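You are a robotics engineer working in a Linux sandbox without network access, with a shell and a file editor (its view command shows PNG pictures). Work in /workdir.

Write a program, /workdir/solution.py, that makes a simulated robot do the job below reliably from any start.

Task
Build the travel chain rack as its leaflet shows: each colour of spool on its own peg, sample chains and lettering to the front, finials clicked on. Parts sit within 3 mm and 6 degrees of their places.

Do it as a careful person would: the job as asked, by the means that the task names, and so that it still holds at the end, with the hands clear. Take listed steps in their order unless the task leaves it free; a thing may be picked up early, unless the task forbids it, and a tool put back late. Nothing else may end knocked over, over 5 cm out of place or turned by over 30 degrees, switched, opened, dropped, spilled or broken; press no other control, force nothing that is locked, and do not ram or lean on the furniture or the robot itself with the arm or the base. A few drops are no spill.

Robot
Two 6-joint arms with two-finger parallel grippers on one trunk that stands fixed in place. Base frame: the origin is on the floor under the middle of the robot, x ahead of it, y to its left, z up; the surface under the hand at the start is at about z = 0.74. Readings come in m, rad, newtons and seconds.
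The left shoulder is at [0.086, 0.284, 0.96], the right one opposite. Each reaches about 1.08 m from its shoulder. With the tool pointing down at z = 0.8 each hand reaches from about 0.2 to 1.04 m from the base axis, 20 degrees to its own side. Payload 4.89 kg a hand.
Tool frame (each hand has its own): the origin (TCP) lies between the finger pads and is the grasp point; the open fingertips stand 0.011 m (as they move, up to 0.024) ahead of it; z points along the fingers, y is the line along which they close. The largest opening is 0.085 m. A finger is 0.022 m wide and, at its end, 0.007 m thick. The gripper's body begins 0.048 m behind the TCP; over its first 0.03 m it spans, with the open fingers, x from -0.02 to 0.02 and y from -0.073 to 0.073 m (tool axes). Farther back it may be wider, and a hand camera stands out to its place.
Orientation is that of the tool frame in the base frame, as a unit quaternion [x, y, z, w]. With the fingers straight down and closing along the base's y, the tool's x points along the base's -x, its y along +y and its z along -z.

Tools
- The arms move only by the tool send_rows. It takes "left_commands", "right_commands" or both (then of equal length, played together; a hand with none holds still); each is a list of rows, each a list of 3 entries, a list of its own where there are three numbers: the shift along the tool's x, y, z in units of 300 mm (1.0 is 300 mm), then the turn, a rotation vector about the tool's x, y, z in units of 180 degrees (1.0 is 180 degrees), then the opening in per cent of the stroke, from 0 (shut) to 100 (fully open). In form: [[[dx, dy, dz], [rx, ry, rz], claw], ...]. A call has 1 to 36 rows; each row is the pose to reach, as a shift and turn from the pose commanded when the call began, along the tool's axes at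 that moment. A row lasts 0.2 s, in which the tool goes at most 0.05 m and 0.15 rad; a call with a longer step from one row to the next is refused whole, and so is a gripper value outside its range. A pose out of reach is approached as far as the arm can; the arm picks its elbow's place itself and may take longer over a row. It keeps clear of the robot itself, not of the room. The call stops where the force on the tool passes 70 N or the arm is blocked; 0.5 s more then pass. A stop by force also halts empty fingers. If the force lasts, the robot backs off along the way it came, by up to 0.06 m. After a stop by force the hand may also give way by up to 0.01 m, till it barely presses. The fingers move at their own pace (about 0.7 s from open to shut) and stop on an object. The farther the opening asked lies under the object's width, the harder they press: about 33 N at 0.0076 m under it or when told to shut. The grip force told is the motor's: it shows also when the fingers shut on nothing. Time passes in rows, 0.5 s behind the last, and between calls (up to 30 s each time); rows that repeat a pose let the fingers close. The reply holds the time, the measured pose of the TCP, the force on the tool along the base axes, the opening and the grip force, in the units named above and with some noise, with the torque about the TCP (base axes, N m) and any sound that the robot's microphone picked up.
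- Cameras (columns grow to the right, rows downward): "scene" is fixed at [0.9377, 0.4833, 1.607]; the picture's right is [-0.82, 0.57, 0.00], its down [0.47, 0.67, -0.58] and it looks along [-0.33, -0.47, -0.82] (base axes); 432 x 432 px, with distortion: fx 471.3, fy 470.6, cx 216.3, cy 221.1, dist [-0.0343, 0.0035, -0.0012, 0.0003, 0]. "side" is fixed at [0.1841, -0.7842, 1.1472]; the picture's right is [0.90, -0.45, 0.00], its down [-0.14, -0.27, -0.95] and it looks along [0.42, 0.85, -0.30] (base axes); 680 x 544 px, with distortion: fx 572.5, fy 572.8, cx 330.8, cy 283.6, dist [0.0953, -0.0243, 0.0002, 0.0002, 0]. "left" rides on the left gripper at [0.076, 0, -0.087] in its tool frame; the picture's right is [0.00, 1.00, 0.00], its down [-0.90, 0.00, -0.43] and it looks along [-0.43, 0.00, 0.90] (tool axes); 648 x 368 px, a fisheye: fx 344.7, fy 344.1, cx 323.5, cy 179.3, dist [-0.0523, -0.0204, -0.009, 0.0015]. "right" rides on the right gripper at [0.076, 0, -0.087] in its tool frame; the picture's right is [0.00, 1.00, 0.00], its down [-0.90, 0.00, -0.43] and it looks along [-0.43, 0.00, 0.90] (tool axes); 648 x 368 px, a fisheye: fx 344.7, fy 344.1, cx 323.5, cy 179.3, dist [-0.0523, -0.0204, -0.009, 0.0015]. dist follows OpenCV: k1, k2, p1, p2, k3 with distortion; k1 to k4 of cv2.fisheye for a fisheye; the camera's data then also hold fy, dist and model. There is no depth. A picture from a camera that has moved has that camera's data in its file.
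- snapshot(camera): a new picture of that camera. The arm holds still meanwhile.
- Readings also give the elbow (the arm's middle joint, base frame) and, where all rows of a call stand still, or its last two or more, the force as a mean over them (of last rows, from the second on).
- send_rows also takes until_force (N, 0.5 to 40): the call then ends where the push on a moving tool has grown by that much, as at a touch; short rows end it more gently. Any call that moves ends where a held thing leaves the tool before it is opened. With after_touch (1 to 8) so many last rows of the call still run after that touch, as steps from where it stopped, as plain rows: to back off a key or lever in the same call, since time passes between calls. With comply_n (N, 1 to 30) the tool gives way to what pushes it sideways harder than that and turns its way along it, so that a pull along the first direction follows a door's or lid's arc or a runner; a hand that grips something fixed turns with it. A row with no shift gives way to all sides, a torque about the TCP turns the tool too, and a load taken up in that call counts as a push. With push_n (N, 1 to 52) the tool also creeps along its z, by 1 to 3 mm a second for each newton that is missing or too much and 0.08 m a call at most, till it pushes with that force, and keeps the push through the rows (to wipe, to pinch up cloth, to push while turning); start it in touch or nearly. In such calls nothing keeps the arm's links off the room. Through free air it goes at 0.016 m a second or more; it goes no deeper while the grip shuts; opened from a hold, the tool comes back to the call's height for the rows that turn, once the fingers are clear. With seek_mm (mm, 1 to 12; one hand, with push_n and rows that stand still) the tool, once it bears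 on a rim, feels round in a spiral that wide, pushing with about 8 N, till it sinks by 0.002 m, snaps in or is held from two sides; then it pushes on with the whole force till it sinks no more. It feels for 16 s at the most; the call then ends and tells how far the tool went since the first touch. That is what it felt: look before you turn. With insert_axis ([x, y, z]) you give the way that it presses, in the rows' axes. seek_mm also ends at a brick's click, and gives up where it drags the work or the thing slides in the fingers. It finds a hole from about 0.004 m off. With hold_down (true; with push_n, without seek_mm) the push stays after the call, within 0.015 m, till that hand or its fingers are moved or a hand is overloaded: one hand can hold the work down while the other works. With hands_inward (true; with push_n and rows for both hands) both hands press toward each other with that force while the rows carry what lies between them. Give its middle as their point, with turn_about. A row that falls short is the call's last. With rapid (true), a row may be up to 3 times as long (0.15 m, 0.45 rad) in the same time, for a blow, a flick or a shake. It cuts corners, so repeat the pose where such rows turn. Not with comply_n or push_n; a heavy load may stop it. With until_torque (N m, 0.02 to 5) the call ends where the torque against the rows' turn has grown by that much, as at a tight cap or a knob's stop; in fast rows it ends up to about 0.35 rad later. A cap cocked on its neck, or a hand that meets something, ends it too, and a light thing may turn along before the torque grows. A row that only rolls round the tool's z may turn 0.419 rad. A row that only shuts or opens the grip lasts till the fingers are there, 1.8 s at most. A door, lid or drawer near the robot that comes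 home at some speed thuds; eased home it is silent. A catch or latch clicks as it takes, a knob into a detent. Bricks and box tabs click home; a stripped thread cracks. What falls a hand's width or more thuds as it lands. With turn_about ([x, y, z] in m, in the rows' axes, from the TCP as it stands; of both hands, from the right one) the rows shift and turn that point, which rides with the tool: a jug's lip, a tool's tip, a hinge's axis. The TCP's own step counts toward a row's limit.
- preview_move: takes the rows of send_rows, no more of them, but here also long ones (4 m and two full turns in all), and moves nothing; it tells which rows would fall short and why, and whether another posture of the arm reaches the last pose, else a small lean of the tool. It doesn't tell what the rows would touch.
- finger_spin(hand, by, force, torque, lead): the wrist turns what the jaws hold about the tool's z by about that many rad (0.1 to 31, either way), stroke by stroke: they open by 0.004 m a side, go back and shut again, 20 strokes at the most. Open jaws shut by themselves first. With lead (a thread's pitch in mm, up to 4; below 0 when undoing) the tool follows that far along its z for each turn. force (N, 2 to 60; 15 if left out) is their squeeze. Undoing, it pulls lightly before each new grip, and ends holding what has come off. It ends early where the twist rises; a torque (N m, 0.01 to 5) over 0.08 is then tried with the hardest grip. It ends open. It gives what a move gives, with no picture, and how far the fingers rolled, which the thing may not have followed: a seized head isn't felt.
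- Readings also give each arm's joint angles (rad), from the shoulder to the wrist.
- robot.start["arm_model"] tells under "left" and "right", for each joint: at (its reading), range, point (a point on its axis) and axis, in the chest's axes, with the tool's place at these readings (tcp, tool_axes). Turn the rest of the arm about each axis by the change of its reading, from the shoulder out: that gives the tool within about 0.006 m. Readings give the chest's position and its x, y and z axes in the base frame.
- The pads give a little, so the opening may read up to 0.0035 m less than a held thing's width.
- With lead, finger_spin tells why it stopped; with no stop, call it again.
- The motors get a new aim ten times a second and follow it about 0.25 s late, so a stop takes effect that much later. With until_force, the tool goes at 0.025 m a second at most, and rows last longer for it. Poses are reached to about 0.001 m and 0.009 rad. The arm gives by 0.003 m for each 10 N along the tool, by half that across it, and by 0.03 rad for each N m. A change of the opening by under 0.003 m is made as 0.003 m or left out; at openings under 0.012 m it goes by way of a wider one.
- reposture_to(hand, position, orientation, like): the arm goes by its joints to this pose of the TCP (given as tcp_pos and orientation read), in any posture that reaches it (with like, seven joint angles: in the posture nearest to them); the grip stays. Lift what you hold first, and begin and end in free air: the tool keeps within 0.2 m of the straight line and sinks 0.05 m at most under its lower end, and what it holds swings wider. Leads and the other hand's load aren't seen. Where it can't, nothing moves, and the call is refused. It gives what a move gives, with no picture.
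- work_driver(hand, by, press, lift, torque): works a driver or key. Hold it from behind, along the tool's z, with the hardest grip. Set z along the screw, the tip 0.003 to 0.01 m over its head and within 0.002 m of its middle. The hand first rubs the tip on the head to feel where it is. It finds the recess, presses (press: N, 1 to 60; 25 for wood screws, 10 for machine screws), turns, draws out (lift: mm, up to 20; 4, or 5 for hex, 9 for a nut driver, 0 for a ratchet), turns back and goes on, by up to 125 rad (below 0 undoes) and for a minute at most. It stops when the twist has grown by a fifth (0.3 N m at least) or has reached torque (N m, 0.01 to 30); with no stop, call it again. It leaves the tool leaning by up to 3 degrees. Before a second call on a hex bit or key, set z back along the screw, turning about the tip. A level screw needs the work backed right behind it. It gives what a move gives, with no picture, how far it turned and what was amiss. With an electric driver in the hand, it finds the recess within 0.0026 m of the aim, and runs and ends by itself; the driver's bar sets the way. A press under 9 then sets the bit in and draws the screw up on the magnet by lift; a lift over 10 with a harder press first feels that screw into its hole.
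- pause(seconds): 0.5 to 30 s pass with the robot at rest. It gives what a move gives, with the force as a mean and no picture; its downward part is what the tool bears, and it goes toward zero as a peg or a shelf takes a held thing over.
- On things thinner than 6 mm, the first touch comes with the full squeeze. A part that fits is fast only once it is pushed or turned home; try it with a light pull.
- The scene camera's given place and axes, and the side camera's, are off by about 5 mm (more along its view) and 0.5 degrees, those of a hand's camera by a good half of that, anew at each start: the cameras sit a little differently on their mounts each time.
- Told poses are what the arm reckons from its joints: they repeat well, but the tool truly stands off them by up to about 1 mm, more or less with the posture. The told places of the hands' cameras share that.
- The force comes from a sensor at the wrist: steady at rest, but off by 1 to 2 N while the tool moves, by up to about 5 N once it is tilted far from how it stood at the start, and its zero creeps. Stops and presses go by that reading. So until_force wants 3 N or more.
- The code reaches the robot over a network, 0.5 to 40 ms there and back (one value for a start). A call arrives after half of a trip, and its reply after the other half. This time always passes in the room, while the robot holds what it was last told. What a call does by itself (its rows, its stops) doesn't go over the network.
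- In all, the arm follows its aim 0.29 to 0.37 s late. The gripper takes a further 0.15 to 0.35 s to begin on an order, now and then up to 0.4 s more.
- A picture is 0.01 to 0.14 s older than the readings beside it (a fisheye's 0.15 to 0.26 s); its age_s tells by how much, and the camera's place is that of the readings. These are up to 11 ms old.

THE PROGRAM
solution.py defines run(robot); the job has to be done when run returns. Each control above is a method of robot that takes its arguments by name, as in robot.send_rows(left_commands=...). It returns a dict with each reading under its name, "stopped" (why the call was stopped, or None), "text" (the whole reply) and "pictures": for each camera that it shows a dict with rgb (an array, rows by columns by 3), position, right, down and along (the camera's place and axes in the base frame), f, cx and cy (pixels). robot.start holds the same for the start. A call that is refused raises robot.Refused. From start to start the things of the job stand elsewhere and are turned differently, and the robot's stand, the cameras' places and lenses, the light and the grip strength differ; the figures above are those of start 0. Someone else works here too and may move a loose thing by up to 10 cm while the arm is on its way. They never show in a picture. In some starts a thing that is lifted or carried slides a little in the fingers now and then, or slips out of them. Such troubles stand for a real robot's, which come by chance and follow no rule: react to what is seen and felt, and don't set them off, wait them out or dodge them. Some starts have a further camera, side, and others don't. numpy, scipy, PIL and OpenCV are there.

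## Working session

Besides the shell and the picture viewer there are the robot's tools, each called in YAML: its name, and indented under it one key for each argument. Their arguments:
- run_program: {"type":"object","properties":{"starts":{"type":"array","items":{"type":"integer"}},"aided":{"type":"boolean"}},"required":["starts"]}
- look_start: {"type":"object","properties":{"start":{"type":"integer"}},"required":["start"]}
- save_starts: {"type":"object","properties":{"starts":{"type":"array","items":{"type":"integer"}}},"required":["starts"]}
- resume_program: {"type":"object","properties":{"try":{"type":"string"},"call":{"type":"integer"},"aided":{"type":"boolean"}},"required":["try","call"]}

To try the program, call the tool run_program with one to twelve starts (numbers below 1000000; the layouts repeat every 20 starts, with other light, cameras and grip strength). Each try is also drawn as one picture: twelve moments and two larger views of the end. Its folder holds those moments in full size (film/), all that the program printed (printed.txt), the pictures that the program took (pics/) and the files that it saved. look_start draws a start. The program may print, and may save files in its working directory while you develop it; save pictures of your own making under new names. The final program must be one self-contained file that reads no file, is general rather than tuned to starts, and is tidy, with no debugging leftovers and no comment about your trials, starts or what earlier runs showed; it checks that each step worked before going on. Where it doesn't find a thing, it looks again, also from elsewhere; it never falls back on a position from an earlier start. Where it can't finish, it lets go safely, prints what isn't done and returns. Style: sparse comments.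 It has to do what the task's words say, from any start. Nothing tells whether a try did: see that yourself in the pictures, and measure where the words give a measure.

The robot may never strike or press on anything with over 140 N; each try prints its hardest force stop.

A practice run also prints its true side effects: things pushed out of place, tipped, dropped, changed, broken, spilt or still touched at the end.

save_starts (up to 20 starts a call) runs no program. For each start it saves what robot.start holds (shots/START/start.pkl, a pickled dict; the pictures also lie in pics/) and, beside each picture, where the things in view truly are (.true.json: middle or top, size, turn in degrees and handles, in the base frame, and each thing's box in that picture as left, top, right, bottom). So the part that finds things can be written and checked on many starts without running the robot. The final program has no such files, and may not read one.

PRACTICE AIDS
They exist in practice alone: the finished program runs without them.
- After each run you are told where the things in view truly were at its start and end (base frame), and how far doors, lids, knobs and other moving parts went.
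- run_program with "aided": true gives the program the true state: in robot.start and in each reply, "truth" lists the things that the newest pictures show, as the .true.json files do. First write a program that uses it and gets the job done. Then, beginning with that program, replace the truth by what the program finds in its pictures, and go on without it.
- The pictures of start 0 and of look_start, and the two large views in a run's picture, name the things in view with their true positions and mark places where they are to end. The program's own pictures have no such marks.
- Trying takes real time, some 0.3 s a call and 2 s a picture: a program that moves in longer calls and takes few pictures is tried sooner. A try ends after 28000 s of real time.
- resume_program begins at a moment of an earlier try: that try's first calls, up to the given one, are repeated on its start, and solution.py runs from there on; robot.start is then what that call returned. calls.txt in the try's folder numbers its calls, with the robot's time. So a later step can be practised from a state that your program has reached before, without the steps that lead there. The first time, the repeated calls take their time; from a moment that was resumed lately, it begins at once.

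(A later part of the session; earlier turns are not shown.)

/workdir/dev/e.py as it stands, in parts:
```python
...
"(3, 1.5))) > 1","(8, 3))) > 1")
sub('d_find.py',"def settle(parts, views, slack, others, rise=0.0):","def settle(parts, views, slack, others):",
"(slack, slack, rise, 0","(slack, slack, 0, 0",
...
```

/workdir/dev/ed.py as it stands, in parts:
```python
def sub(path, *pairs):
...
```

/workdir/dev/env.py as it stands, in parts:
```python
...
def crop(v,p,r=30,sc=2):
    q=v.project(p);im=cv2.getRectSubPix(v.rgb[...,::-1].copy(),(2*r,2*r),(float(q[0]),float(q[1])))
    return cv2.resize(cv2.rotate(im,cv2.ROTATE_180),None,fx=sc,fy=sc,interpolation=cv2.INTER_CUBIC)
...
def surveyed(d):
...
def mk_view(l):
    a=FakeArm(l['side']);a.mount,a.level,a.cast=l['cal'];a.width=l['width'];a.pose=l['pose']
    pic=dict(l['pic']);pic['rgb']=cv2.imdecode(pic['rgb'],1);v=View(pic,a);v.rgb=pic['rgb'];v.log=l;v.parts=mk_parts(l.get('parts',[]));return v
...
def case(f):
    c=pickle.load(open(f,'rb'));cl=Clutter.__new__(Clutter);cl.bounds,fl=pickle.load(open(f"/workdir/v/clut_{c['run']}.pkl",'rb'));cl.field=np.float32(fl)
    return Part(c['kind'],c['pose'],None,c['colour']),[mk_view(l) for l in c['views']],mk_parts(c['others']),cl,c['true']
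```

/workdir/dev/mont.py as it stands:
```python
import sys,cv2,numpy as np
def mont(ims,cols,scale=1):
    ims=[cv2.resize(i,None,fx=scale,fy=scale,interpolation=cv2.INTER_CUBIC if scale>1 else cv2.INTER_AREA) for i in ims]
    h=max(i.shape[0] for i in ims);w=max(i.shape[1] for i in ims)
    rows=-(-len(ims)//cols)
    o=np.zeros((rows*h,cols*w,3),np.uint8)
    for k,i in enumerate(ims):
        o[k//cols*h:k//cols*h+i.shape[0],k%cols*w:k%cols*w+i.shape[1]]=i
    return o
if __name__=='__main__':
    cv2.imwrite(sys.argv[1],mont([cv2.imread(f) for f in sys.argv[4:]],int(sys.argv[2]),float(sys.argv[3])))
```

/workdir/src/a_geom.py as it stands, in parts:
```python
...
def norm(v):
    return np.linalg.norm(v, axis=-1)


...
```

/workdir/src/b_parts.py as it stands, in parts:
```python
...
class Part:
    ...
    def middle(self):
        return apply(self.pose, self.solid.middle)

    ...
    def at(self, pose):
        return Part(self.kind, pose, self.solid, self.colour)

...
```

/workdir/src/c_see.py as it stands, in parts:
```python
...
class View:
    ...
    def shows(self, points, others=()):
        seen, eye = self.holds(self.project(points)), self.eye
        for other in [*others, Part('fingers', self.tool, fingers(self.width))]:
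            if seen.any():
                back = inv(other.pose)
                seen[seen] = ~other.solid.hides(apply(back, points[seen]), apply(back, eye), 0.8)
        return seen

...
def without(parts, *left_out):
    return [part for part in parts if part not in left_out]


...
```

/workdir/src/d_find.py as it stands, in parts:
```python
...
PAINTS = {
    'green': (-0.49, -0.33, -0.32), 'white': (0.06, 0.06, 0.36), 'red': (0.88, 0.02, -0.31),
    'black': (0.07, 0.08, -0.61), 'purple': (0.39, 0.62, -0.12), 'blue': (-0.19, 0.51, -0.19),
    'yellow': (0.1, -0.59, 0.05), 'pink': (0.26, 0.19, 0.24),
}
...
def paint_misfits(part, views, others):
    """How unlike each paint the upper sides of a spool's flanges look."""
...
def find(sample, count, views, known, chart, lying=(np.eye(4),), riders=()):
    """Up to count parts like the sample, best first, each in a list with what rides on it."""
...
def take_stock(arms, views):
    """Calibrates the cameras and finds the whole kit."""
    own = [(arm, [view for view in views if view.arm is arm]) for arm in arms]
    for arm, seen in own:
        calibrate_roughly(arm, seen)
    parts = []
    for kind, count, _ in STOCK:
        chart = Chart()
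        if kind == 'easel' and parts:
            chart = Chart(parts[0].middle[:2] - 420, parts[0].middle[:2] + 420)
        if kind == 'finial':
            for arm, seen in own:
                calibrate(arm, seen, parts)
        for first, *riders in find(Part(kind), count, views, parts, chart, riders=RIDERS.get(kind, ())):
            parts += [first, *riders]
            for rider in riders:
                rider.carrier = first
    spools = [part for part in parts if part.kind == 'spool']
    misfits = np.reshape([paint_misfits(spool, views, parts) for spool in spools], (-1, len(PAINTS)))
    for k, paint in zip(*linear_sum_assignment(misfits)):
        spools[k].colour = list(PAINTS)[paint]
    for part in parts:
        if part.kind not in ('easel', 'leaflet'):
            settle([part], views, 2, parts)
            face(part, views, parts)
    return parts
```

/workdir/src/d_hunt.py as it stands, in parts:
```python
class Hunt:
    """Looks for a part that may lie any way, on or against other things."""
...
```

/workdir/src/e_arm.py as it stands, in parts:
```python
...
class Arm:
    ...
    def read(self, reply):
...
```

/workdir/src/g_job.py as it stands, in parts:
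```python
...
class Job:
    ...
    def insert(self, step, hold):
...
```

```bash
cd /workdir && cat src/g_job.py
```

```text
# ---------------------------------------------------------------- the job

# entry is how far above its seat a part first meets what it sits on
Step = namedtuple('Step', 'kind colour seat support entry')
STEPS = [
    *(Step('cheek', None, (x, 0, 8), 'base', 13) for x in (90, -90)),
    *(Step('shelf', None, seat, 'cheek', 13) for seat in ((0, -31, 61), (0, 35, 106))),
    *(Step('spool', c, (x, 35, 116), 'shelf', 26.3) for x, c in zip(PEGS, ('black', 'pink', 'white', 'purple'))),
    *(Step('spool', c, (x, -31, 71), 'shelf', 26.3) for x, c in zip(PEGS, ('red', 'blue', 'yellow', 'green'))),
    *(Step('bar', None, seat, 'cheek', 28) for seat in ((0, 4.2, 78), (0, -61.2, 33))),
    Step('rail', None, (0, 66, 191), 'cheek', 22.6),
    *(Step('finial', None, (x, 66, 205), 'cheek', 8.6) for x in (-90, 90)),
    Step('sign', None, (0, 66, 196), 'rail', 9),
]
# x, y, z, yaw and lean of the tool
LOOKOUTS = {
    'left': [(740, 520, 1070, -90, -15), (680, 380, 1070, -90, 0), (690, 300, 1070, 0, -5), (600, 230, 1060, 50, -5),
             (480, 280, 1050, 0, -15), (540, 480, 1070, -40, -15)],
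    'right': [(700, -200, 1060, 90, 0), (650, -60, 1060, 0, -10), (480, -30, 1050, 0, -15), (430, -270, 1050, 0, -15),
              (600, -330, 1050, 0, -15), (790, -330, 1070, 0, 0), (760, -220, 1070, -90, -10)],
}


class Job:
    def __init__(self, robot):
        self.arms = [Arm(robot, side) for side in ('left', 'right')]
        self.parts, self.clutter = [], None
        self.load = self.in_hand = self.held_width = None
        self.variety, self.unclicked = itertools.cycle((0, 35, -35)), 0

    @property
    def arm(self):
        return self.arms[0]

    @property
    def known(self):
        return [part for part in self.parts if not part.lost]

    @property
    def rack(self):
        return [part for part in self.parts if part.seat is not None]

    def of_kind(self, kind):
        return [part for part in self.parts if part.kind == kind]

    def fitting(self, step):
        return [part for part in self.of_kind(step.kind) if part.colour == step.colour]

    def steps_left(self):
        return [step for step in STEPS if not any(part.seat == step.seat for part in self.parts)]

    def planner(self, *left_out):
        return Planner(self.arms, without(self.known, self.load, *left_out), self.clutter)

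    # ---- moving

    def body(self):
        """Points on the hand and on what it holds."""
        points = hand_points(round(max(self.arm.width, self.arm.opening)))
        return np.r_[points, apply(self.in_hand, self.load.solid.skin)] if self.load else points

    def above(self, tool, least):
        tool = backed(tool, least)
        return shift(z=self.planner().lift_needed(tool, self.body(), 15)) @ tool

    def go(self, *stops, **options):
        """Moves the arm and tells whether it arrived; raises if the load slips out."""
        start = self.arm.pose
        arrived = self.arm.go(*stops, **options)
        if self.load and self.arm.width < min(self.held_width - 3, 0.75 * self.held_width):
            part, self.load = self.load, None
            back = (start - self.arm.pose)[:3, 3]
            part.pose, part.lost = shift(*unit(back) * min(70, norm(back))) @ self.arm.pose @ self.in_hand, True
            raise Trouble(f'the {part.name} slipped out')
        return arrived

    def travel(self, goal):
        for _ in range(2):
            if self.go(*self.planner().route(goal, self.body()), rest=3):
                return
        raise Trouble(f"the arm was stopped: {self.arm.reply['stopped']}")

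    def fly(self, goal, rest=0):
        """Takes the empty hand to a high pose, over everything on the table."""
        self.arm.go(self.arm.drawn_in(shift(z=max(0, 1060 - self.arm.pose[2, 3])) @ self.arm.pose), goal, rest=rest)

    def park(self):
        self.fly(tool_down((330, 620 * self.arm.outward, 1100)))

    def use(self, arm):
        if arm is not self.arm:
            self.park()
            self.arms.reverse()

    # ---- looking

    def tour(self):
        views, turned = [], next(self.variety)
        for arm in list(self.arms):
            self.use(arm)
            self.fly(arm.drawn_in(shift(z=max(0, 1060 - arm.pose[2, 3])) @ arm.pose))
            arm.opening = arm.STROKE
            for x, y, z, yaw, lean in LOOKOUTS[arm.side]:
                self.fly(arm.drawn_in(tool_down((x, y, z), yaw + turned, lean)), rest=3)
                views.append(arm.look())
        return views

    def survey(self):
        views = []
        for _ in range(3):
            views += self.tour()
            self.parts = take_stock(self.arms, views)
            log_stock(self.parts)  #D
            if all(sum(part.merit > sure for part in self.of_kind(kind)) == count for kind, count, sure in STOCK):
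                break
        for kind, count, _ in STOCK:
            if len(self.of_kind(kind)) < count:
                raise Trouble(f'a {kind} is not to be seen')
        self.clutter = Clutter(views, self.parts)
        self.of_kind('base')[0].seat = (0, 0, 0)

    def look_around(self, spot):
        self.use(min(self.arms, key=lambda arm: max(norm((spot - arm.root)[:2]), 800)))
        arm, views, turned = self.arm, [], next(self.variety)
        for yaw, lean in ((-80, 15), (0, -15), (0, 20), (80, 15)):
            tool = tool_down(spot, bearing(spot - arm.root) + yaw + turned, lean) @ shift(-25, 0, -220)
            self.travel(self.above(arm.drawn_in(tool), 0))
            views.append(arm.look())
        return views

    def confirm(self, parts, views, slack):
        """Fits the parts as one, and tells whether they are still about where they were."""
        poses = [part.pose for part in parts]
        share = settle(parts, views, slack, self.known)
        log('confirm', parts[0].name, len(parts), share, untwist(inv(poses[0]) @ parts[0].pose) * DEG)  #D
        log_parts(self.known)  #D
        if share < 0.5:
            for part, pose in zip(parts, poses):
                part.pose = pose
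        return share >= 0.5

    def refind(self, part, views, chart, sure):
        """Moves a lost part to where it most likely lies; it stays lost unless that is sure."""
        group = [part] + [other for other in self.parts if other.carrier is part]
        riders = [(rider.kind, inv(part.pose) @ rider.pose) for rider in group[1:]]
        others = without(self.known, *group)
        found = find(part, 1, views, others, chart, rests(part.kind), riders)
        log('refind', part.name, [(s, fmt(p.middle), round(tilt(p.pose))) for s, _, p in DBG[-1][:3]])  #D
        LOG['views'][-1].setdefault('hunts', []).append((part.kind, part.colour, part.pose, len(views), [(p.kind, p.pose, p.colour, p.seat) for p in others]))  #D
        if part.kind in SITES and not (found and found[0][0].merit > 0.85):
            found += [[new] for new in Hunt(part, views, others).find()]
            log('hunted', [(round(float(g[0].merit), 2), fmt(g[0].middle), round(tilt(g[0].pose))) for g in found[:4]])  #D
        best, before = max(found, key=lambda new: new[0].merit, default=None), part.pose
        if best and best[0].merit > 0.4:
            for member, new in zip(group, best):
                member.pose = new.pose
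            part.lost, part.front_known = best[0].merit < sure, bool(riders) or best[0].front_known
            face(part, views, self.known)
            if part.kind == 'sign' and part.pose[:, 0] @ before[:, 0] < 0:
                # a sign falls without spinning round, which tells its head from its foot
                part.pose = part.pose @ shift(z=50) @ turn('y', 180)

    def relocate(self, part):
        """Looks for a part that is not where it was, and for others that may have gone with it."""
        for wide in (False, True, False):
            spot = part.middle * (1, 1, 0) + UP * (part.middle[2] if part.seat else TABLE + 20)
            views = self.tour() if wide else self.look_around(spot)
            if part.seat and self.confirm(self.rack if part.kind == 'base' else [part], views, 2):
                part.lost = False
                return
            if part.kind != 'base':
                part.seat = part.carrier = None
            for other in without(self.known, *self.rack):
                if norm(other.middle - spot) < 220 and other.kind not in ('easel', 'leaflet'):
                    if sum(t.count > 25 for t in traces([other], views, 1, without(self.known, other))) > 1:
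                        other.lost = not self.confirm([other], views, 3)
            for other in self.parts:
                if other.lost:
                    self.refind(other, views, Chart() if wide else Chart(spot[:2] - 300, spot[:2] + 300), 0.8 if wide else 0.6)
            log_parts(self.known)  #D
            if not part.lost:
                return
        raise Trouble(f'the {part.name} is not to be seen')

    def check_load(self, views):
        """Finds how the part sits in the fingers."""
        part, tool = self.load, views[0].tool
        part.pose = tool @ self.in_hand
        pads = tool @ shift(z=tip_reach(views[0].width) - 8)
        move, share = fit([part], views, pads, (2, 0.3, 0.3, 0.3, 0, 0.5))
        slid, better = fit([part], views, pads, (8, 0.3, 8, 0.3, 6, 0.5))
        log('in hand', share, untwist(inv(pads) @ move @ pads) * DEG, better, untwist(inv(pads) @ slid @ pads) * DEG, views[0].width)  #D
        # a cheek is seen edge-on, which tells little of a slide
        part.pose = (slid if better > share + (0.2 if part.kind == 'cheek' else 0.08) else move) @ part.pose
        self.in_hand = inv(tool) @ part.pose

    # ---- taking and placing

    def close_on(self, part, hold):
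        """Brings the fingers round the part, which has just been seen, and shuts them."""
        arm, tool, start = hold.arm, part.pose @ hold.grasp.tool, hold.arm.pose
        if arm.opening != hold.opening:
            arm.grip(hold.opening)
        way = unit((start - tool)[:3, 3])
        way = unit(way - (way @ tool[:3, 1]) * tool[:3, 1]) * (norm((start - tool)[:3, 3]) - 5)
        if not arm.go(shift(*way) @ tool, tool, until_force=6) and apart(arm.pose, tool)[0] > 2.5:
            arm.go(start)
            raise Trouble(f'the fingers met something above the {part.name}')
        arm.grip(0)
        if abs(arm.width - hold.grasp.width) > 3.5:
            arm.grip(hold.opening)
            arm.go(start)
            raise Trouble(f'the fingers missed the {part.name}')
        off = untwist(inv(arm.pose) @ tool) * (1, 0, 1, 0, 1, 0)
        self.load, self.in_hand, self.held_width = part, twist(off) @ inv(hold.grasp.tool), arm.width
        part.seat = part.carrier = None

    def take(self, part, hold):
        self.use(hold.arm)
        part.pose = hold.pose
        self.arm.opening = max(hold.opening, 45)
        self.travel(self.above(part.pose @ hold.grasp.tool, 45))
        if not self.confirm([part], [self.arm.look()], 5):
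            part.lost = True
            raise Trouble(f'the {part.name} has been moved')
        part.lost = True
        self.close_on(part, hold)
        part.lost = False
        self.go(shift(z=22) @ self.arm.pose, step=12)

    def hand_over(self, hold):
        giver, part, width = self.arm, self.load, self.held_width
        self.travel(hold.pose @ inv(self.in_hand))
        hold.arm.opening = max(hold.opening, 45)
        hold.arm.go(hold.pose @ hold.grasp.tool @ shift(z=-70), rest=3)
        try:
            self.check_load([giver.look(), hold.arm.look()])
            log_parts(self.known)  #D
            self.close_on(part, hold)
        except Trouble:
            hold.arm.go(tool_down((330, 620 * hold.arm.outward, 1100)))
            raise
        giver.grip(width + 14)
        giver.go(giver.pose @ shift(z=-80), step=20)
        self.use(hold.arm)

    def let_go(self):
        self.load.pose = self.arm.pose @ self.in_hand
        self.arm.grip(self.held_width + EASE)
        self.load = None
        self.go(shift(z=30) @ self.arm.pose, step=15)

    def set_down(self, pose):
        self.travel(self.above(pose @ inv(self.in_hand), 25))
        self.check_load([self.arm.look()])
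        tool = pose @ inv(self.in_hand)
        self.go(shift(z=10) @ tool, until_force=5)
        self.go(shift(z=-4) @ tool, step=2, until_force=4)
        self.let_go()

    def supports(self, step):
        parts = [part for part in self.rack if part.kind == step.support]
        ranges = [norm(np.subtract(part.seat, step.seat)) for part in parts]
        return [part for part, far in zip(parts, ranges) if far < min(ranges) + 1]

    def seat_of(self, step):
        supports = sorted(self.supports(step), key=lambda part: part.seat)
        offsets = [np.subtract(step.seat, part.seat) for part in supports]
        if len(supports) == 1:
            return supports[0].pose @ shift(*offsets[0])
        left, right = (apply(part.pose, offset * (0, 1, 1)) for part, offset in zip(supports, offsets))
        return shift(*(left + right) / 2) @ turn('z', bearing(right - left))

    def aim(self, step, twin):
        """Looks at the load and the rack; gives the tool's pose with the load on its seat."""
        views = [self.arm.look()]
        self.check_load(views)
        if not self.confirm(self.rack, views, 5):
            self.rack[0].lost = True
            raise Trouble('the rack has been moved')
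        for support in self.supports(step):
            self.confirm([support], views, 1)
        return self.seat_of(step) @ twin @ inv(self.in_hand)

    def feel_in(self, step, tool, drop):
        """Lowers the load onto its seat; where it lands on a rim, tries again a little aside."""
        across = turn('z', bearing(tool[:, 1]) - 90)
        nudges, centre, stops = grid(np.arange(-5, 6), np.arange(-2, 3), [0]) * 1.2, np.zeros(3), []
        for _ in range(20):
            k = norm((nudges - centre) * (1, 2.2, 0)).argmin()
            nudge, nudges = nudges[k], np.delete(nudges, k, 0)
            aimed = shift(*apply(across, nudge)) @ tool
            clear = max([step.entry, *stops]) + 4
            self.go(shift(z=clear) @ aimed, shift(z=drop or -2.5) @ aimed, step=1.5, until_force=6)
            short = (self.arm.pose - tool)[2, 3]
            log('inserted', nudge, short, inv(across)[:3, :3] @ (self.arm.pose - aimed)[:3, 3], inv(across)[:3, :3] @ self.arm.force)  #D
            if short < max(drop + 3.5, min(step.entry - 5, 7) + np.clip(clear - 4 - step.entry, 0, 6)):
                return
            if short < min([step.entry, *stops]) - 0.7:
                centre = nudge
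            stops.append(short)
            self.go(shift(z=max(clear - short, 4) + 1) @ self.arm.pose, step=10)
        raise Trouble(f'the {self.load.name} does not go onto its seat')

    def click_on(self, finial):
        hold = self.planner(finial).pressing(finial)
        self.use(hold.arm)
        tool, self.arm.opening = hold.pose @ hold.grasp.tool, 0
        self.travel(self.above(tool, 25))
        for push in (22, 30, 40):
            self.go(shift(z=5) @ tool, until_force=5)
            self.go(shift(z=-0.65 * push) @ tool, step=0.9, until_force=push)
            log('pressed', push, (self.arm.pose - tool)[:3, 3], self.arm.force, self.arm.sounds)  #D
            self.go(shift(z=15) @ self.arm.pose, step=5)
            if any(word in sound for arm in self.arms for sound in arm.sounds for word in ('snap', 'click')):
                return True
        return False

    def insert(self, step, hold):
        part, twin = self.load, inv(self.seat_of(step)) @ hold.pose
        self.travel(self.above(hold.pose @ inv(self.in_hand), step.entry + 25))
        for arm in self.arms:
            arm.sounds.clear()
        tool = self.aim(step, twin)
        self.go(shift(z=(self.arm.pose - tool)[2, 3] - 5) @ tool, shift(z=step.entry + 5) @ tool, rest=3, until_force=5)
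        tool = self.aim(step, twin)
        self.feel_in(step, tool, hold.drop)
        self.let_go()
        part.pose, part.seat, part.carrier = self.seat_of(step), step.seat, self.rack[0]
        self.travel(self.above(tool, 70))
        if not self.confirm([part], [self.arm.look()], 1.5):
            part.lost = True
            self.relocate(part)
        if not part.seat:
            raise Trouble(f'the {part.name} is not on its seat')
        if part.kind == 'finial' and not self.click_on(part):
            self.unclicked += 1

    # ---- choosing

    def ways(self, steps):
        """Lists of (holds, part, step) that bring one of the steps nearer, the straightest first."""
        def goals(step):
            return [self.seat_of(step) @ twin for twin in twins(step.kind)]

        def to_seats(method, parts):
            return [(method(self.planner(part), part, goals(step)), part, step) for part in parts for step in steps]

        def to_table(method, parts):
            return [(method(self.planner(part), part, self.planner().clearings(part)), part, None) for part in parts]

        alike = self.fitting(steps[0])
        loose = [part for part in alike if part.seat is None]
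        yield to_seats(Planner.transfer, loose)
        for part in loose:
            for other in without(self.parts, part, *self.rack):
                if other.kind in SITES and other.distance(apply(part.pose, part.solid.core)).min() < 60:
                    if self.planner(part, other).transfer(part, goals(steps[0])):
                        yield to_table(Planner.transfer, [other])
        if steps[0].kind == 'cheek' and all(tilt(part.pose) < 10 for part in loose):
            yield to_seats(Planner.transfer, without(alike, *loose))
        yield to_table(Planner.transfer, loose)
        yield to_seats(Planner.handover, loose)
        yield to_table(Planner.handover, loose)
        yield to_table(Planner.rescue, loose)

    def choose(self, steps):
        def cost(holds, part, step):
            # of a pair, the harder one goes first, and leaves a way for the other
            rest = [plan_cost(way[0]) for way in ways if way[1] is not part and way[2] is not step]
            return 0.9 * plan_cost(holds) + min(rest, default=20)

        for ways in self.ways(steps):
            ways = [way for way in ways if way[0]]
            if ways:
                return min(ways, key=lambda way: cost(*way))
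        raise Trouble(f'there is no way to take and place the {steps[0].kind}')

    def advance(self):
        """Moves one part: onto its seat or, where that takes more than one go, to a better place."""
        steps = self.steps_left()
        steps = [step for step in steps if step.kind == steps[0].kind in ('cheek', 'finial')] or steps[:1]
        for part in self.rack[:1] + self.fitting(steps[0]):
            if part.lost:
                self.relocate(part)
            if not part.front_known:
                face(part, self.look_around(part.middle), self.known)
                part.front_known = True
        holds, part, step = self.choose(steps)
        log('== plan', part.name, 'to', step and step.seat, describe(holds))  #D
        self.take(part, holds[0])
        if len(holds) > 2:
            self.hand_over(holds[1])
        if step:
            self.insert(step, holds[-1])
        else:
            self.set_down(holds[-1].pose)

    def unload(self):
        """Stands what the hand still holds on a free piece of the table."""
        part, grasp = self.load, Grasp(0, inv(self.in_hand), self.held_width)
        poses = [pose @ rest for pose in self.planner().clearings(part) for rest in rests(part.kind)]
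        self.set_down(min(poses, key=lambda pose: strain(self.arm, pose @ grasp.tool) + tilt(pose) / 90))

    def build(self):
        self.survey()
        tries = Counter()
        while self.steps_left():
            step = self.steps_left()[0]
            tries[step] += 1
            if tries[step] > 8:
                raise Trouble(f'the {step.kind} takes too many tries')
            try:
                if self.load:
                    self.unload()
                self.advance()
            except Trouble as trouble:
                print(f'{trouble}; trying again')
                log('TROUBLE', trouble)  #D

    def withdraw(self):
        if self.load:
            with suppress(Trouble):
                self.unload()
        self.park()


def run(robot):
    job = Job(robot)
    try:
        job.build()
        job.look_around(job.rack[0].middle + 110 * UP)  #D
        log_parts(job.known)  #D
    except (Trouble, robot.Refused) as trouble:
        print(f'stopping: {trouble}')
    job.withdraw()
    for step in job.steps_left():
        print('not done:', *filter(None, (step.colour, step.kind)))
    if job.unclicked:
        print(f'not done: {job.unclicked} of the finials gave no click')
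```

```bash
cd /workdir && cat dev/env.py dev/suite.py dev/hunt2.py dev/h.sh dev/ed.py dev/det9.py dev/drops.py; ls runs | tail -30
```

```text
import glob,sys,pickle,json,time,os
sys.path.insert(0,'/workdir/dev')
from mont import mont
for f in sorted(glob.glob('/workdir/src/[a-y]*.py')):
    exec(compile(open(f).read(),f,'exec'))
np.set_printoptions(precision=2,suppress=True,linewidth=170)
class FakeArm:
    def __init__(s,side): s.mount=MOUNT.copy(); s.side=side; s.level=0.
def draw(view,parts,sc=2,others=()):
    im=cv2.resize(view.rgb[...,::-1],None,fx=sc,fy=sc,interpolation=cv2.INTER_CUBIC)
    for part in parts:
        t=Trace(view,part,3,without(others,part))
        if not t.count: continue
        m,w=t.misses(1.5)
        for p,mm,ww in zip(t.pixels,m,w):
            q=(p+.5)*sc-.5
            cv2.circle(im,(int(q[0]*16),int(q[1]*16)),16 if sc>1 else 8,(0,255,0) if abs(mm)<.8 and ww>.5 else (0,0,255),-1,cv2.LINE_AA,4)
    return cv2.rotate(im,cv2.ROTATE_180)
KIND={'travel':'base','stepped':'cheek','peg':'shelf','velvet':'bar','grooved':'rail'}
def truth_parts(things):
    out=[]
    for t in things:
        w=t['name'].split()[0];k=KIND.get(w,'spool')
        p=Part(k,shift(t['centre'][0]*1e3,t['centre'][1]*1e3,t['foot_top_z'][0]*1e3)@turn('z',t['yaw']))
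        if k=='spool': p.colour=w
        out.append(p)
    return out
def load(path):
    log=pickle.load(open(path,'rb'));arms={s:FakeArm(s) for s in('left','right')};V=[]
    for l in log:
        a=arms[l['side']];a.width=l['width'];a.pose=l['pose'];v=View(l['pic'],a);v.log=l;v.rgb=np.ascontiguousarray(l['pic']['rgb']);V.append(v)
    return V,arms
def truth_of(s): return truth_parts(json.load(open(f'/workdir/shots/{s%20}/pics/000_scene.true.json'))['things'])
SURV={int(f.split('start')[1].split('/')[0]):f for f in sorted(glob.glob('/workdir/runs/00[678]_*/log.pkl'))}
def cached(s):
    V,arms=load(SURV[s]);A,K=pickle.load(open(f'/workdir/v/k{s}.pkl','rb'))
    for k,a in arms.items(): a.mount,a.level,a.cast=A[k]
    return V,arms,[Part(*k) for k in K]
def crop(v,p,r=30,sc=2):
    q=v.project(p);im=cv2.getRectSubPix(v.rgb[...,::-1].copy(),(2*r,2*r),(float(q[0]),float(q[1])))
    return cv2.resize(cv2.rotate(im,cv2.ROTATE_180),None,fx=sc,fy=sc,interpolation=cv2.INTER_CUBIC)
def run_views(d):
    out=[]
    for l in pickle.load(open(glob.glob(f'/workdir/runs/{d}/log.pkl')[-1],'rb')):
        a=FakeArm(l['side']);a.mount,a.level,a.cast=l['cal'];a.width=l['width'];a.pose=l['pose']
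        pic=dict(l['pic']);pic['rgb']=cv2.imdecode(pic['rgb'],1);v=View(pic,a);v.rgb=pic['rgb'];v.log=l
        v.parts=[]
        for k,p,c,s in l.get('parts',[]): q=Part(k,p,None,c);q.seat=None if s is None else tuple(s);v.parts.append(q)
        out.append(v)
    return out
def surveyed(d):
    V=run_views(d);n=13 if int(d[:3])>10 else 11;P=[v.parts for v in V if v.parts][0];f=f'/workdir/v/cal{d}.pkl'
    cal=pickle.load(open(f,'rb')) if os.path.exists(f) else {}
    for side in ('left','right'):
        a=FakeArm(side);S=[v for v in V[:n] if v.arm.side==side]
        for v in S: v.arm=a
        if side not in cal: calibrate_roughly(a,S);calibrate(a,S,P);cal[side]=a.mount,a.cast
        a.mount,a.cast=cal[side]
    pickle.dump(cal,open(f,'wb'));return V[:n],P
def mk_view(l):
    a=FakeArm(l['side']);a.mount,a.level,a.cast=l['cal'];a.width=l['width'];a.pose=l['pose']
    pic=dict(l['pic']);pic['rgb']=cv2.imdecode(pic['rgb'],1);v=View(pic,a);v.rgb=pic['rgb'];v.log=l;v.parts=mk_parts(l.get('parts',[]));return v
def mk_parts(L):
    out=[]
    for k,p,c,s in L: q=Part(k,p,None,c);q.seat=None if s is None else tuple(s);out.append(q)
    return out
def case(f):
    c=pickle.load(open(f,'rb'));cl=Clutter.__new__(Clutter);cl.bounds,fl=pickle.load(open(f"/workdir/v/clut_{c['run']}.pkl",'rb'));cl.field=np.float32(fl)
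    return Part(c['kind'],c['pose'],None,c['colour']),[mk_view(l) for l in c['views']],mk_parts(c['others']),cl,c['true']
from env import *
# builds v/suite/*.pkl from the hunts of a run
os.makedirs('v/suite',exist_ok=True)
for d in sorted(glob.glob('/workdir/runs/'+sys.argv[1])):
    d=d.split('/')[-1];L=pickle.load(open(f'runs/{d}/log.pkl','rb'));n=Counter()
    for i,l in enumerate(L):
        for kind,colour,pose,nv,others in l.get('hunts',[]):
            if nv!=4 or n[kind,colour]>=2: continue
            n[kind,colour]+=1;T=[]
            for m in L[i-3:i+1]:
                for t in m['truth'] or []:
                    if isinstance(t,dict):
                        w=t['name'].split()[0]
                        if KIND.get(w,w)==(colour or kind) and not any(k==kind and norm(Part(k,p).middle-np.array(t['centre'])*1e3)<8 for k,p,_,_ in others): T.append((np.array(t['centre'])*1e3,t.get('tilt')))
            pickle.dump(dict(run=d,views=L[i-3:i+1],kind=kind,colour=colour,pose=pose,others=others,true=T[-1] if T else None),open(f'v/suite/{d[:3]}_{d[9:]}_{i:03d}_{colour or kind}.pkl','wb'))
    if n:
        V=[mk_view(l) for l in L[:13]];c=Clutter(V,[v.parts for v in V if v.parts][0]);pickle.dump((c.bounds,np.float16(c.field)),open(f'v/clut_{d}.pkl','wb'))
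from env import *
F=sorted(sum((glob.glob(f'v/suite/{a}.pkl') for a in sys.argv[3:]),[]))[int(sys.argv[1])::int(sys.argv[2])]
for f in F:
    p,V,K,cl,T=case(f);t0=time.time();R=Hunt(p,V,K,cl).find()
    alt=[r.merit for r in R if norm(r.middle-R[0].middle)>12]
    s=f'{R[0].merit:.2f} '+(f'd{norm(R[0].middle-T[0]):.0f}' if T else fmt(R[0].middle))+f' t{tilt(R[0].pose):.0f}/{T and T[1]} alt {max(alt,default=0):.2f}' if R else '-'
    print(f[8:-4],s,f'{time.time()-t0:.0f}s',flush=True)
export OMP_NUM_THREADS=1; cd /workdir; set -f
python dev/hunt2.py 0 2 "$@" > v/h0.txt 2>&1 & python dev/hunt2.py 1 2 "$@" > v/h1.txt 2>&1; wait; sort v/h0.txt v/h1.txt
def sub(path, *pairs):
    p='/workdir/src/'+path; s=open(p).read()
    for a,b in zip(pairs[::2],pairs[1::2]):
        if isinstance(a,tuple):
            i=s.index(a[0]); j=s.index(a[1],i) if a[1] else len(s); s=s[:i]+b+s[j:]
        else:
            assert s.count(a)==1,(s.count(a),a); s=s.replace(a,b)
    open(p,'w').write(s)
from env import *
for d in sys.argv[1:]:
    V=run_views(d)[:13];A={s:FakeArm(s) for s in('left','right')};old=[v.parts for v in V if v.parts][0]
    for v in V: v.arm=A[v.arm.side]
    t0=time.time();P=take_stock(A.values(),V);T=truth_of(int(d[9:]))
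    bad=[t.name for t in T if not any(p.name==t.name and norm(p.middle-t.middle)<3 and (t.kind not in('bar','base') or p.pose[:3,0]@t.pose[:3,0]>.99) for p in P)]
    print(d,round(time.time()-t0),bad,[(p.kind[0],round(min(norm(p.middle-q.middle) for q in old))) for p in P if p.kind in('finial','easel')],[float(s) for s,_,p in [x for x in DBG if isinstance(x,list)][-1][:4]],[l.split()[-1] for l in LOG['text'][-4:]],flush=True)
import sys,glob,re
for f in sorted(glob.glob(f'/workdir/runs/{sys.argv[1]}/log.txt')):
    L=[l.rstrip() for l in open(f) if '   move' not in l]
    for i,l in enumerate(L):
        if '== DROP' in l or 'slipped out' in l:
            out=[]
            for m in L[i+1:]:
                if '== plan' in m: out.append('PLAN '+' '.join(m.split('plan')[1].split(' to ')[0].split())+(' table' if 'to None' in m else '')+(' HAND' if m.count('(c')>2 else '')+' c'+m.split('cost ')[1][:3]);break
                if 'TROUBLE' in m and 'DROP' not in m: out.append(m.split('TROUBLE')[1][:40]);break
                if 'refind' in m or 'hunted' in m:
                    c=re.findall(r"\(([-\d.]+), '\[(.*?)\]', (\d+)\)",m);c=max(c,key=lambda x:float(x[0])) if c else None
                    if len(out)<4: out.append((m.split('refind ')[1].split(' [')[0][:5] if 'refind' in m else 'H')+(f" {c[0]} {[round(float(x)) for x in c[1].split()]} t{c[2]}" if c else ' -'))
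            print(f.split('/')[3][9:],l.split()[1],l.split('DROP ')[-1].split(' [')[0],'|',' | '.join(out))
010_start32
010_start38
011_start40
011_start42
011_start44
011_start46
011_start48
011_start49
011_start51
011_start54
011_start55
011_start56
011_start58
011_start59
012_start60
012_start62
012_start65
012_start66
012_start72
012_start75
012_start76
012_start78
013_start61
013_start63
013_start64
013_start67
013_start68
013_start69
013_start72
013_start78
```

```bash
cd /workdir && export OMP_NUM_THREADS=1 && python - <<'E'
import sys; sys.path.insert(0,'dev')
from ed import sub
sub('g_job.py',"Hunt(part, views, others).find()","Hunt(part, views, others, self.clutter).find()")
s=open('dev/suite.py').read()
s=s.replace("V=[mk_view(l) for l in L[:13]];","cal={l['side']:l['cal'] for l in L};V=[mk_view(dict(l,cal=cal[l['side']])) for l in L[:13]] if all(c[2] is not None for c in cal.values()) else surveyed(d)[0];")
open('dev/suite.py','w').write(s)
E
(time python dev/suite.py '013_*') 2>&1 | tail -5 & python dev/det9.py 011_start40 011_start42 012_start60 012_start62 012_start65; wait; ls v/suite | wc -l
```

```text
real	0m25.818s
user	0m23.920s
sys	0m1.555s
011_start40 58 ['blue spool', 'yellow spool', 'green spool', 'black spool', 'pink spool', 'white spool'] [('e', 0), ('f', 0), ('f', 0)] [1.0, 0.98, 0.63, 0.53] ['9.40', '0.73', '-0.51', '-0.55']
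011_start42 58 ['red spool', 'blue spool', 'yellow spool', 'green spool', 'black spool', 'pink spool', 'white spool', 'purple spool'] [('e', 0), ('f', 0), ('f', 0)] [1.0, 0.98, 0.5, 0.4] ['9.72', '0.68', '-0.45', '0.68']
012_start60 58 ['red spool', 'green spool', 'black spool', 'pink spool', 'white spool', 'purple spool'] [('e', 0), ('f', 0), ('f', 0)] [1.0, 0.99, 0.62, 0.53] ['9.93', '0.72', '-0.79', '-0.56']
012_start62 54 ['blue spool', 'yellow spool', 'green spool', 'black spool', 'pink spool', 'white spool', 'purple spool'] [('e', 0), ('f', 0), ('f', 0)] [0.97, 0.82, 0.56, 0.49] ['8.99', '0.72', '-0.47', '0.53']
012_start65 50 ['red spool', 'blue spool', 'yellow spool', 'green spool', 'black spool', 'white spool', 'purple spool'] [('e', 0), ('f', 0), ('f', 0)] [0.96, 0.9, 0.53, 0.47] ['8.71', '0.57', '0.46', '-0.66']
48
```

```bash
cd /workdir && export OMP_NUM_THREADS=1 && cat > dev/t.py <<'E'
from env import *
V,P=surveyed('011_start40')
S=[p for p in P if p.kind=='spool'];ims=[]
for s in S:
    m=paint_misfits(s,V,without(P,s));m2=paint_misfits(s,V,P);print(s.colour,list(PAINTS)[m.argmin()],m,m2)
    vs=sorted([v for v in V if v.shows(s.middle[None],without(P,s))[0]],key=lambda v:norm(v.eye-s.middle))[:2]
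    ims+=[crop(v,s.middle,30,3) for v in vs]
cv2.imwrite('v/a.png',np.vstack([np.hstack(ims[:8]),np.hstack(ims[8:16])]))
E
python dev/t.py; git log --oneline 2>/dev/null | head -3; ls
```

```text
black black [0.71 0.4  0.82 0.05 0.66 0.54 0.72 0.42] [0.3 0.3 0.3 0.3 0.3 0.3 0.3 0.3]
yellow yellow [0.71 0.75 1.04 0.8  1.33 1.23 0.23 0.89] [0.3 0.3 0.3 0.3 0.3 0.3 0.3 0.3]
red red [1.47 0.93 0.11 0.87 0.82 1.23 1.05 0.75] [0.3 0.3 0.3 0.3 0.3 0.3 0.3 0.3]
green green [0.11 0.76 1.45 0.74 1.33 0.92 0.69 0.98] [0.3 0.3 0.3 0.3 0.3 0.3 0.3 0.3]
purple purple [1.33 0.71 0.78 0.68 0.07 0.62 1.27 0.5 ] [0.3 0.3 0.3 0.3 0.3 0.3 0.3 0.3]
pink pink [0.97 0.27 0.76 0.41 0.55 0.6  0.81 0.12] [0.3 0.3 0.3 0.3 0.3 0.3 0.3 0.3]
blue blue [0.88 0.57 1.21 0.54 0.64 0.07 1.14 0.61] [0.3 0.3 0.3 0.3 0.3 0.3 0.3 0.3]
white white [0.75 0.05 0.85 0.37 0.64 0.55 0.69 0.22] [0.3 0.3 0.3 0.3 0.3 0.3 0.3 0.3]
build.sh
dev
pics
runs
shots
solution.py
src
start0
v
```

View /workdir/v/a.png

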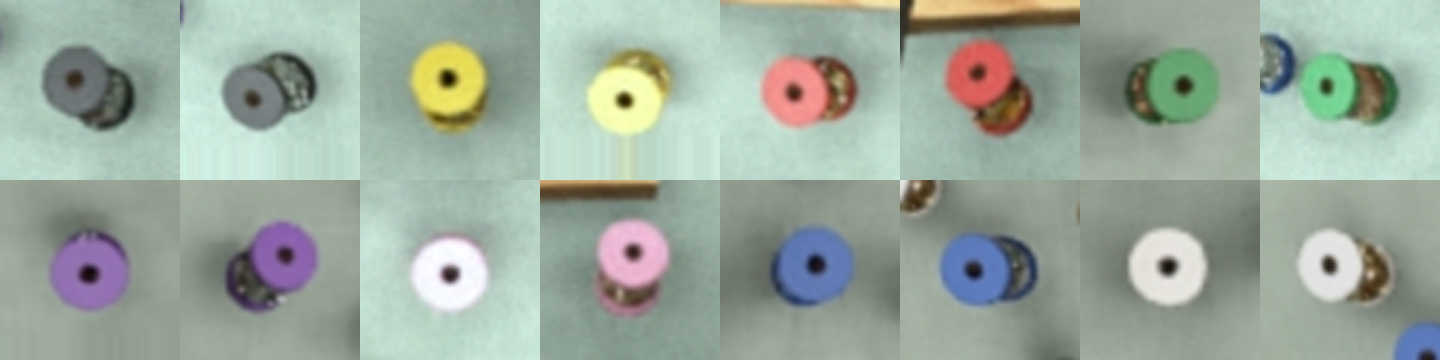

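```bash
cd /workdir && export OMP_NUM_THREADS=1 && python - <<'E'
import sys; sys.path.insert(0,'dev')
from ed import sub
sub('d_find.py',"paint_misfits(spool, views, parts) for","paint_misfits(spool, views, without(parts, spool)) for")
E
mkdir -p bak && cp -r src bak/src_0400
python dev/det9.py 011_start40 011_start42 011_start44 011_start46 > v/o1.txt & python dev/det9.py 012_start60 012_start62 012_start65 012_start66; wait; cat v/o1.txt
```

```text
012_start60 55 [] [('e', 0), ('f', 0), ('f', 0)] [1.0, 0.99, 0.62, 0.53] ['9.93', '0.72', '-0.79', '-0.56']
012_start62 56 [] [('e', 0), ('f', 0), ('f', 0)] [0.97, 0.82, 0.56, 0.49] ['8.99', '0.72', '-0.47', '0.53']
012_start65 55 [] [('e', 0), ('f', 0), ('f', 0)] [0.96, 0.9, 0.53, 0.47] ['8.71', '0.57', '0.46', '-0.66']
012_start66 56 [] [('e', 0), ('f', 0), ('f', 0)] [1.0, 0.99, 0.48, 0.41] ['7.68', '0.36', '-0.74', '-0.86']
011_start40 61 [] [('e', 0), ('f', 0), ('f', 0)] [1.0, 0.98, 0.63, 0.53] ['9.40', '0.73', '-0.51', '-0.55']
011_start42 61 [] [('e', 0), ('f', 0), ('f', 0)] [1.0, 0.98, 0.5, 0.4] ['9.72', '0.68', '-0.45', '0.68']
011_start44 54 [] [('e', 0), ('f', 0), ('f', 0)] [0.99, 0.98, 0.6, 0.51] ['5.59', '0.83', '0.62', '-0.90']
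011_start46 59 [] [('e', 0), ('f', 0), ('f', 0)] [0.98, 0.95, 0.45, 0.36] ['7.49', '0.36', '-0.87', '-0.77']
```

```bash
cd /workdir && time sh dev/h.sh '*'
```

```text
013_61_021_cheek 0.22 d11 t94/0 alt 0.21 10s
013_61_038_cheek 0.25 d14 t12/0 alt 0.21 8s
013_63_033_black 0.86 d1 t0/0 alt 0.00 4s
013_63_058_blue 0.87 d1 t0/0 alt 0.00 6s
013_63_071_green 0.90 d1 t1/0 alt 0.00 7s
013_63_100_sign 0.90 [777.0 174.9 761.7] t91/None alt 0.27 7s
013_64_034_cheek 0.89 d2 t88/88 alt 0.00 7s
013_64_053_black 0.74 d1 t90/90 alt 0.00 6s
013_64_074_red 0.91 d0 t1/0 alt 0.00 5s
013_64_083_blue 0.92 d1 t1/0 alt 0.00 6s
013_64_092_yellow 0.91 d1 t0/0 alt 0.14 5s
013_64_101_green 0.89 d1 t0/0 alt 0.00 6s
013_64_110_bar 0.90 d1 t90/90 alt 0.00 6s
013_64_125_rail - 7s
013_64_147_finial 0.63 [815.6 70.6 742.5] t162/None alt 0.00 2s
013_64_152_finial 0.36 [809.2 365.7 881.4] t54/None alt 0.00 3s
013_67_021_cheek 0.21 d43 t56/90 alt 0.20 7s
013_67_036_shelf 0.87 d1 t0/0 alt 0.00 10s
013_67_073_green 0.23 d253 t98/90 alt 0.17 5s
013_67_090_green 0.00 d271 t108/90 alt -0.05 4s
013_67_099_bar 0.91 d1 t1/0 alt 0.00 7s
013_67_112_rail 0.93 d2 t1/0 alt 0.00 8s
013_67_121_finial 0.95 [693.8 323.9 749.7] t0/None alt 0.00 3s
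013_67_134_sign 0.73 [695.5 338.6 745.6] t93/None alt 0.40 5s
013_67_139_sign 0.85 [689.1 345.8 741.9] t91/None alt 0.00 7s
013_68_029_shelf 0.90 d1 t1/0 alt 0.00 6s
013_68_050_purple 0.92 d1 t1/0 alt 0.00 4s
013_68_063_blue 0.91 d1 t179/0 alt 0.00 6s
013_68_088_rail 0.87 d1 t84/84 alt 0.59 8s
013_68_099_finial 0.33 [771.3 560.2 815.2] t176/None alt 0.32 4s
013_68_099_sign 0.63 [625.9 328.3 775.3] t7/None alt 0.00 7s
013_68_116_finial 0.12 [707.8 613.5 824.5] t40/None alt 0.00 3s
013_68_116_sign 0.55 [925.6 621.6 817.9] t107/None alt 0.53 6s
013_69_025_pink -0.05 d228 t104/0 alt -0.05 4s
013_69_025_shelf 0.32 d44 t155/0 alt 0.20 11s
013_69_025_yellow 0.16 d226 t72/0 alt 0.13 4s
013_69_038_black 0.23 d226 t94/90 alt 0.17 5s
013_69_038_pink -0.05 d312 t88/0 alt -0.05 3s
013_69_038_yellow 0.94 d2 t178/0 alt 0.35 5s
013_69_055_black 0.33 d507 t146/90 alt 0.19 7s
013_72_025_shelf 0.90 d1 t0/0 alt 0.00 10s
013_72_046_white 0.90 d1 t1/0 alt 0.00 7s
013_72_055_purple 0.77 d1 t93/90 alt 0.28 5s
013_72_072_purple 0.80 d1 t90/90 alt 0.14 6s
013_78_041_white 0.15 d171 t125/64 alt 0.13 6s
013_78_058_white 0.26 d384 t53/64 alt 0.18 7s
013_78_079_finial 0.18 [759.6 510.9 834.5] t171/None alt 0.00 3s
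013_78_083_finial 0.26 [753.6 508.7 876.3] t22/None alt 0.17 3s
real	2m25.325s
user	4m29.807s
sys	0m8.531s
```

```bash
cd /workdir && export OMP_NUM_THREADS=1 && cat > dev/cv.py <<'E'
from env import *
# cv.py radius scale case[@x,y,z] ... : crops round the true place
r=int(sys.argv[1]);sc=float(sys.argv[2]);rows=[]
for a in sys.argv[3:]:
    n,*at=a.split('@');p,V,K,cl,T=case(f'v/suite/{n}.pkl');c=np.array(eval(at[0]),float) if at else T[0] if T else p.middle
    print(n,'guess',p.middle,'true',T)
    rows.append(np.hstack([crop(v,c,r,sc) for v in V]))
cv2.imwrite('v/a.png',np.vstack(rows))
E
python dev/cv.py 110 1.6 013_61_021_cheek 013_64_125_rail 013_67_021_cheek 013_69_025_shelf
```

```text
013_61_021_cheek guess [702.19 148.47 870.41] true (array([702., 150., 849.]), 0)
013_64_125_rail guess [ 796.78 -244.09  882.01] true (array([ 793., -265.,  783.]), 19)
013_67_021_cheek guess [702.72 189.09 881.87] true (array([708.,  79., 766.]), 90)
013_69_025_shelf guess [ 560.71 -123.24  824.37] true (array([ 561., -123.,  802.]), 0)
```

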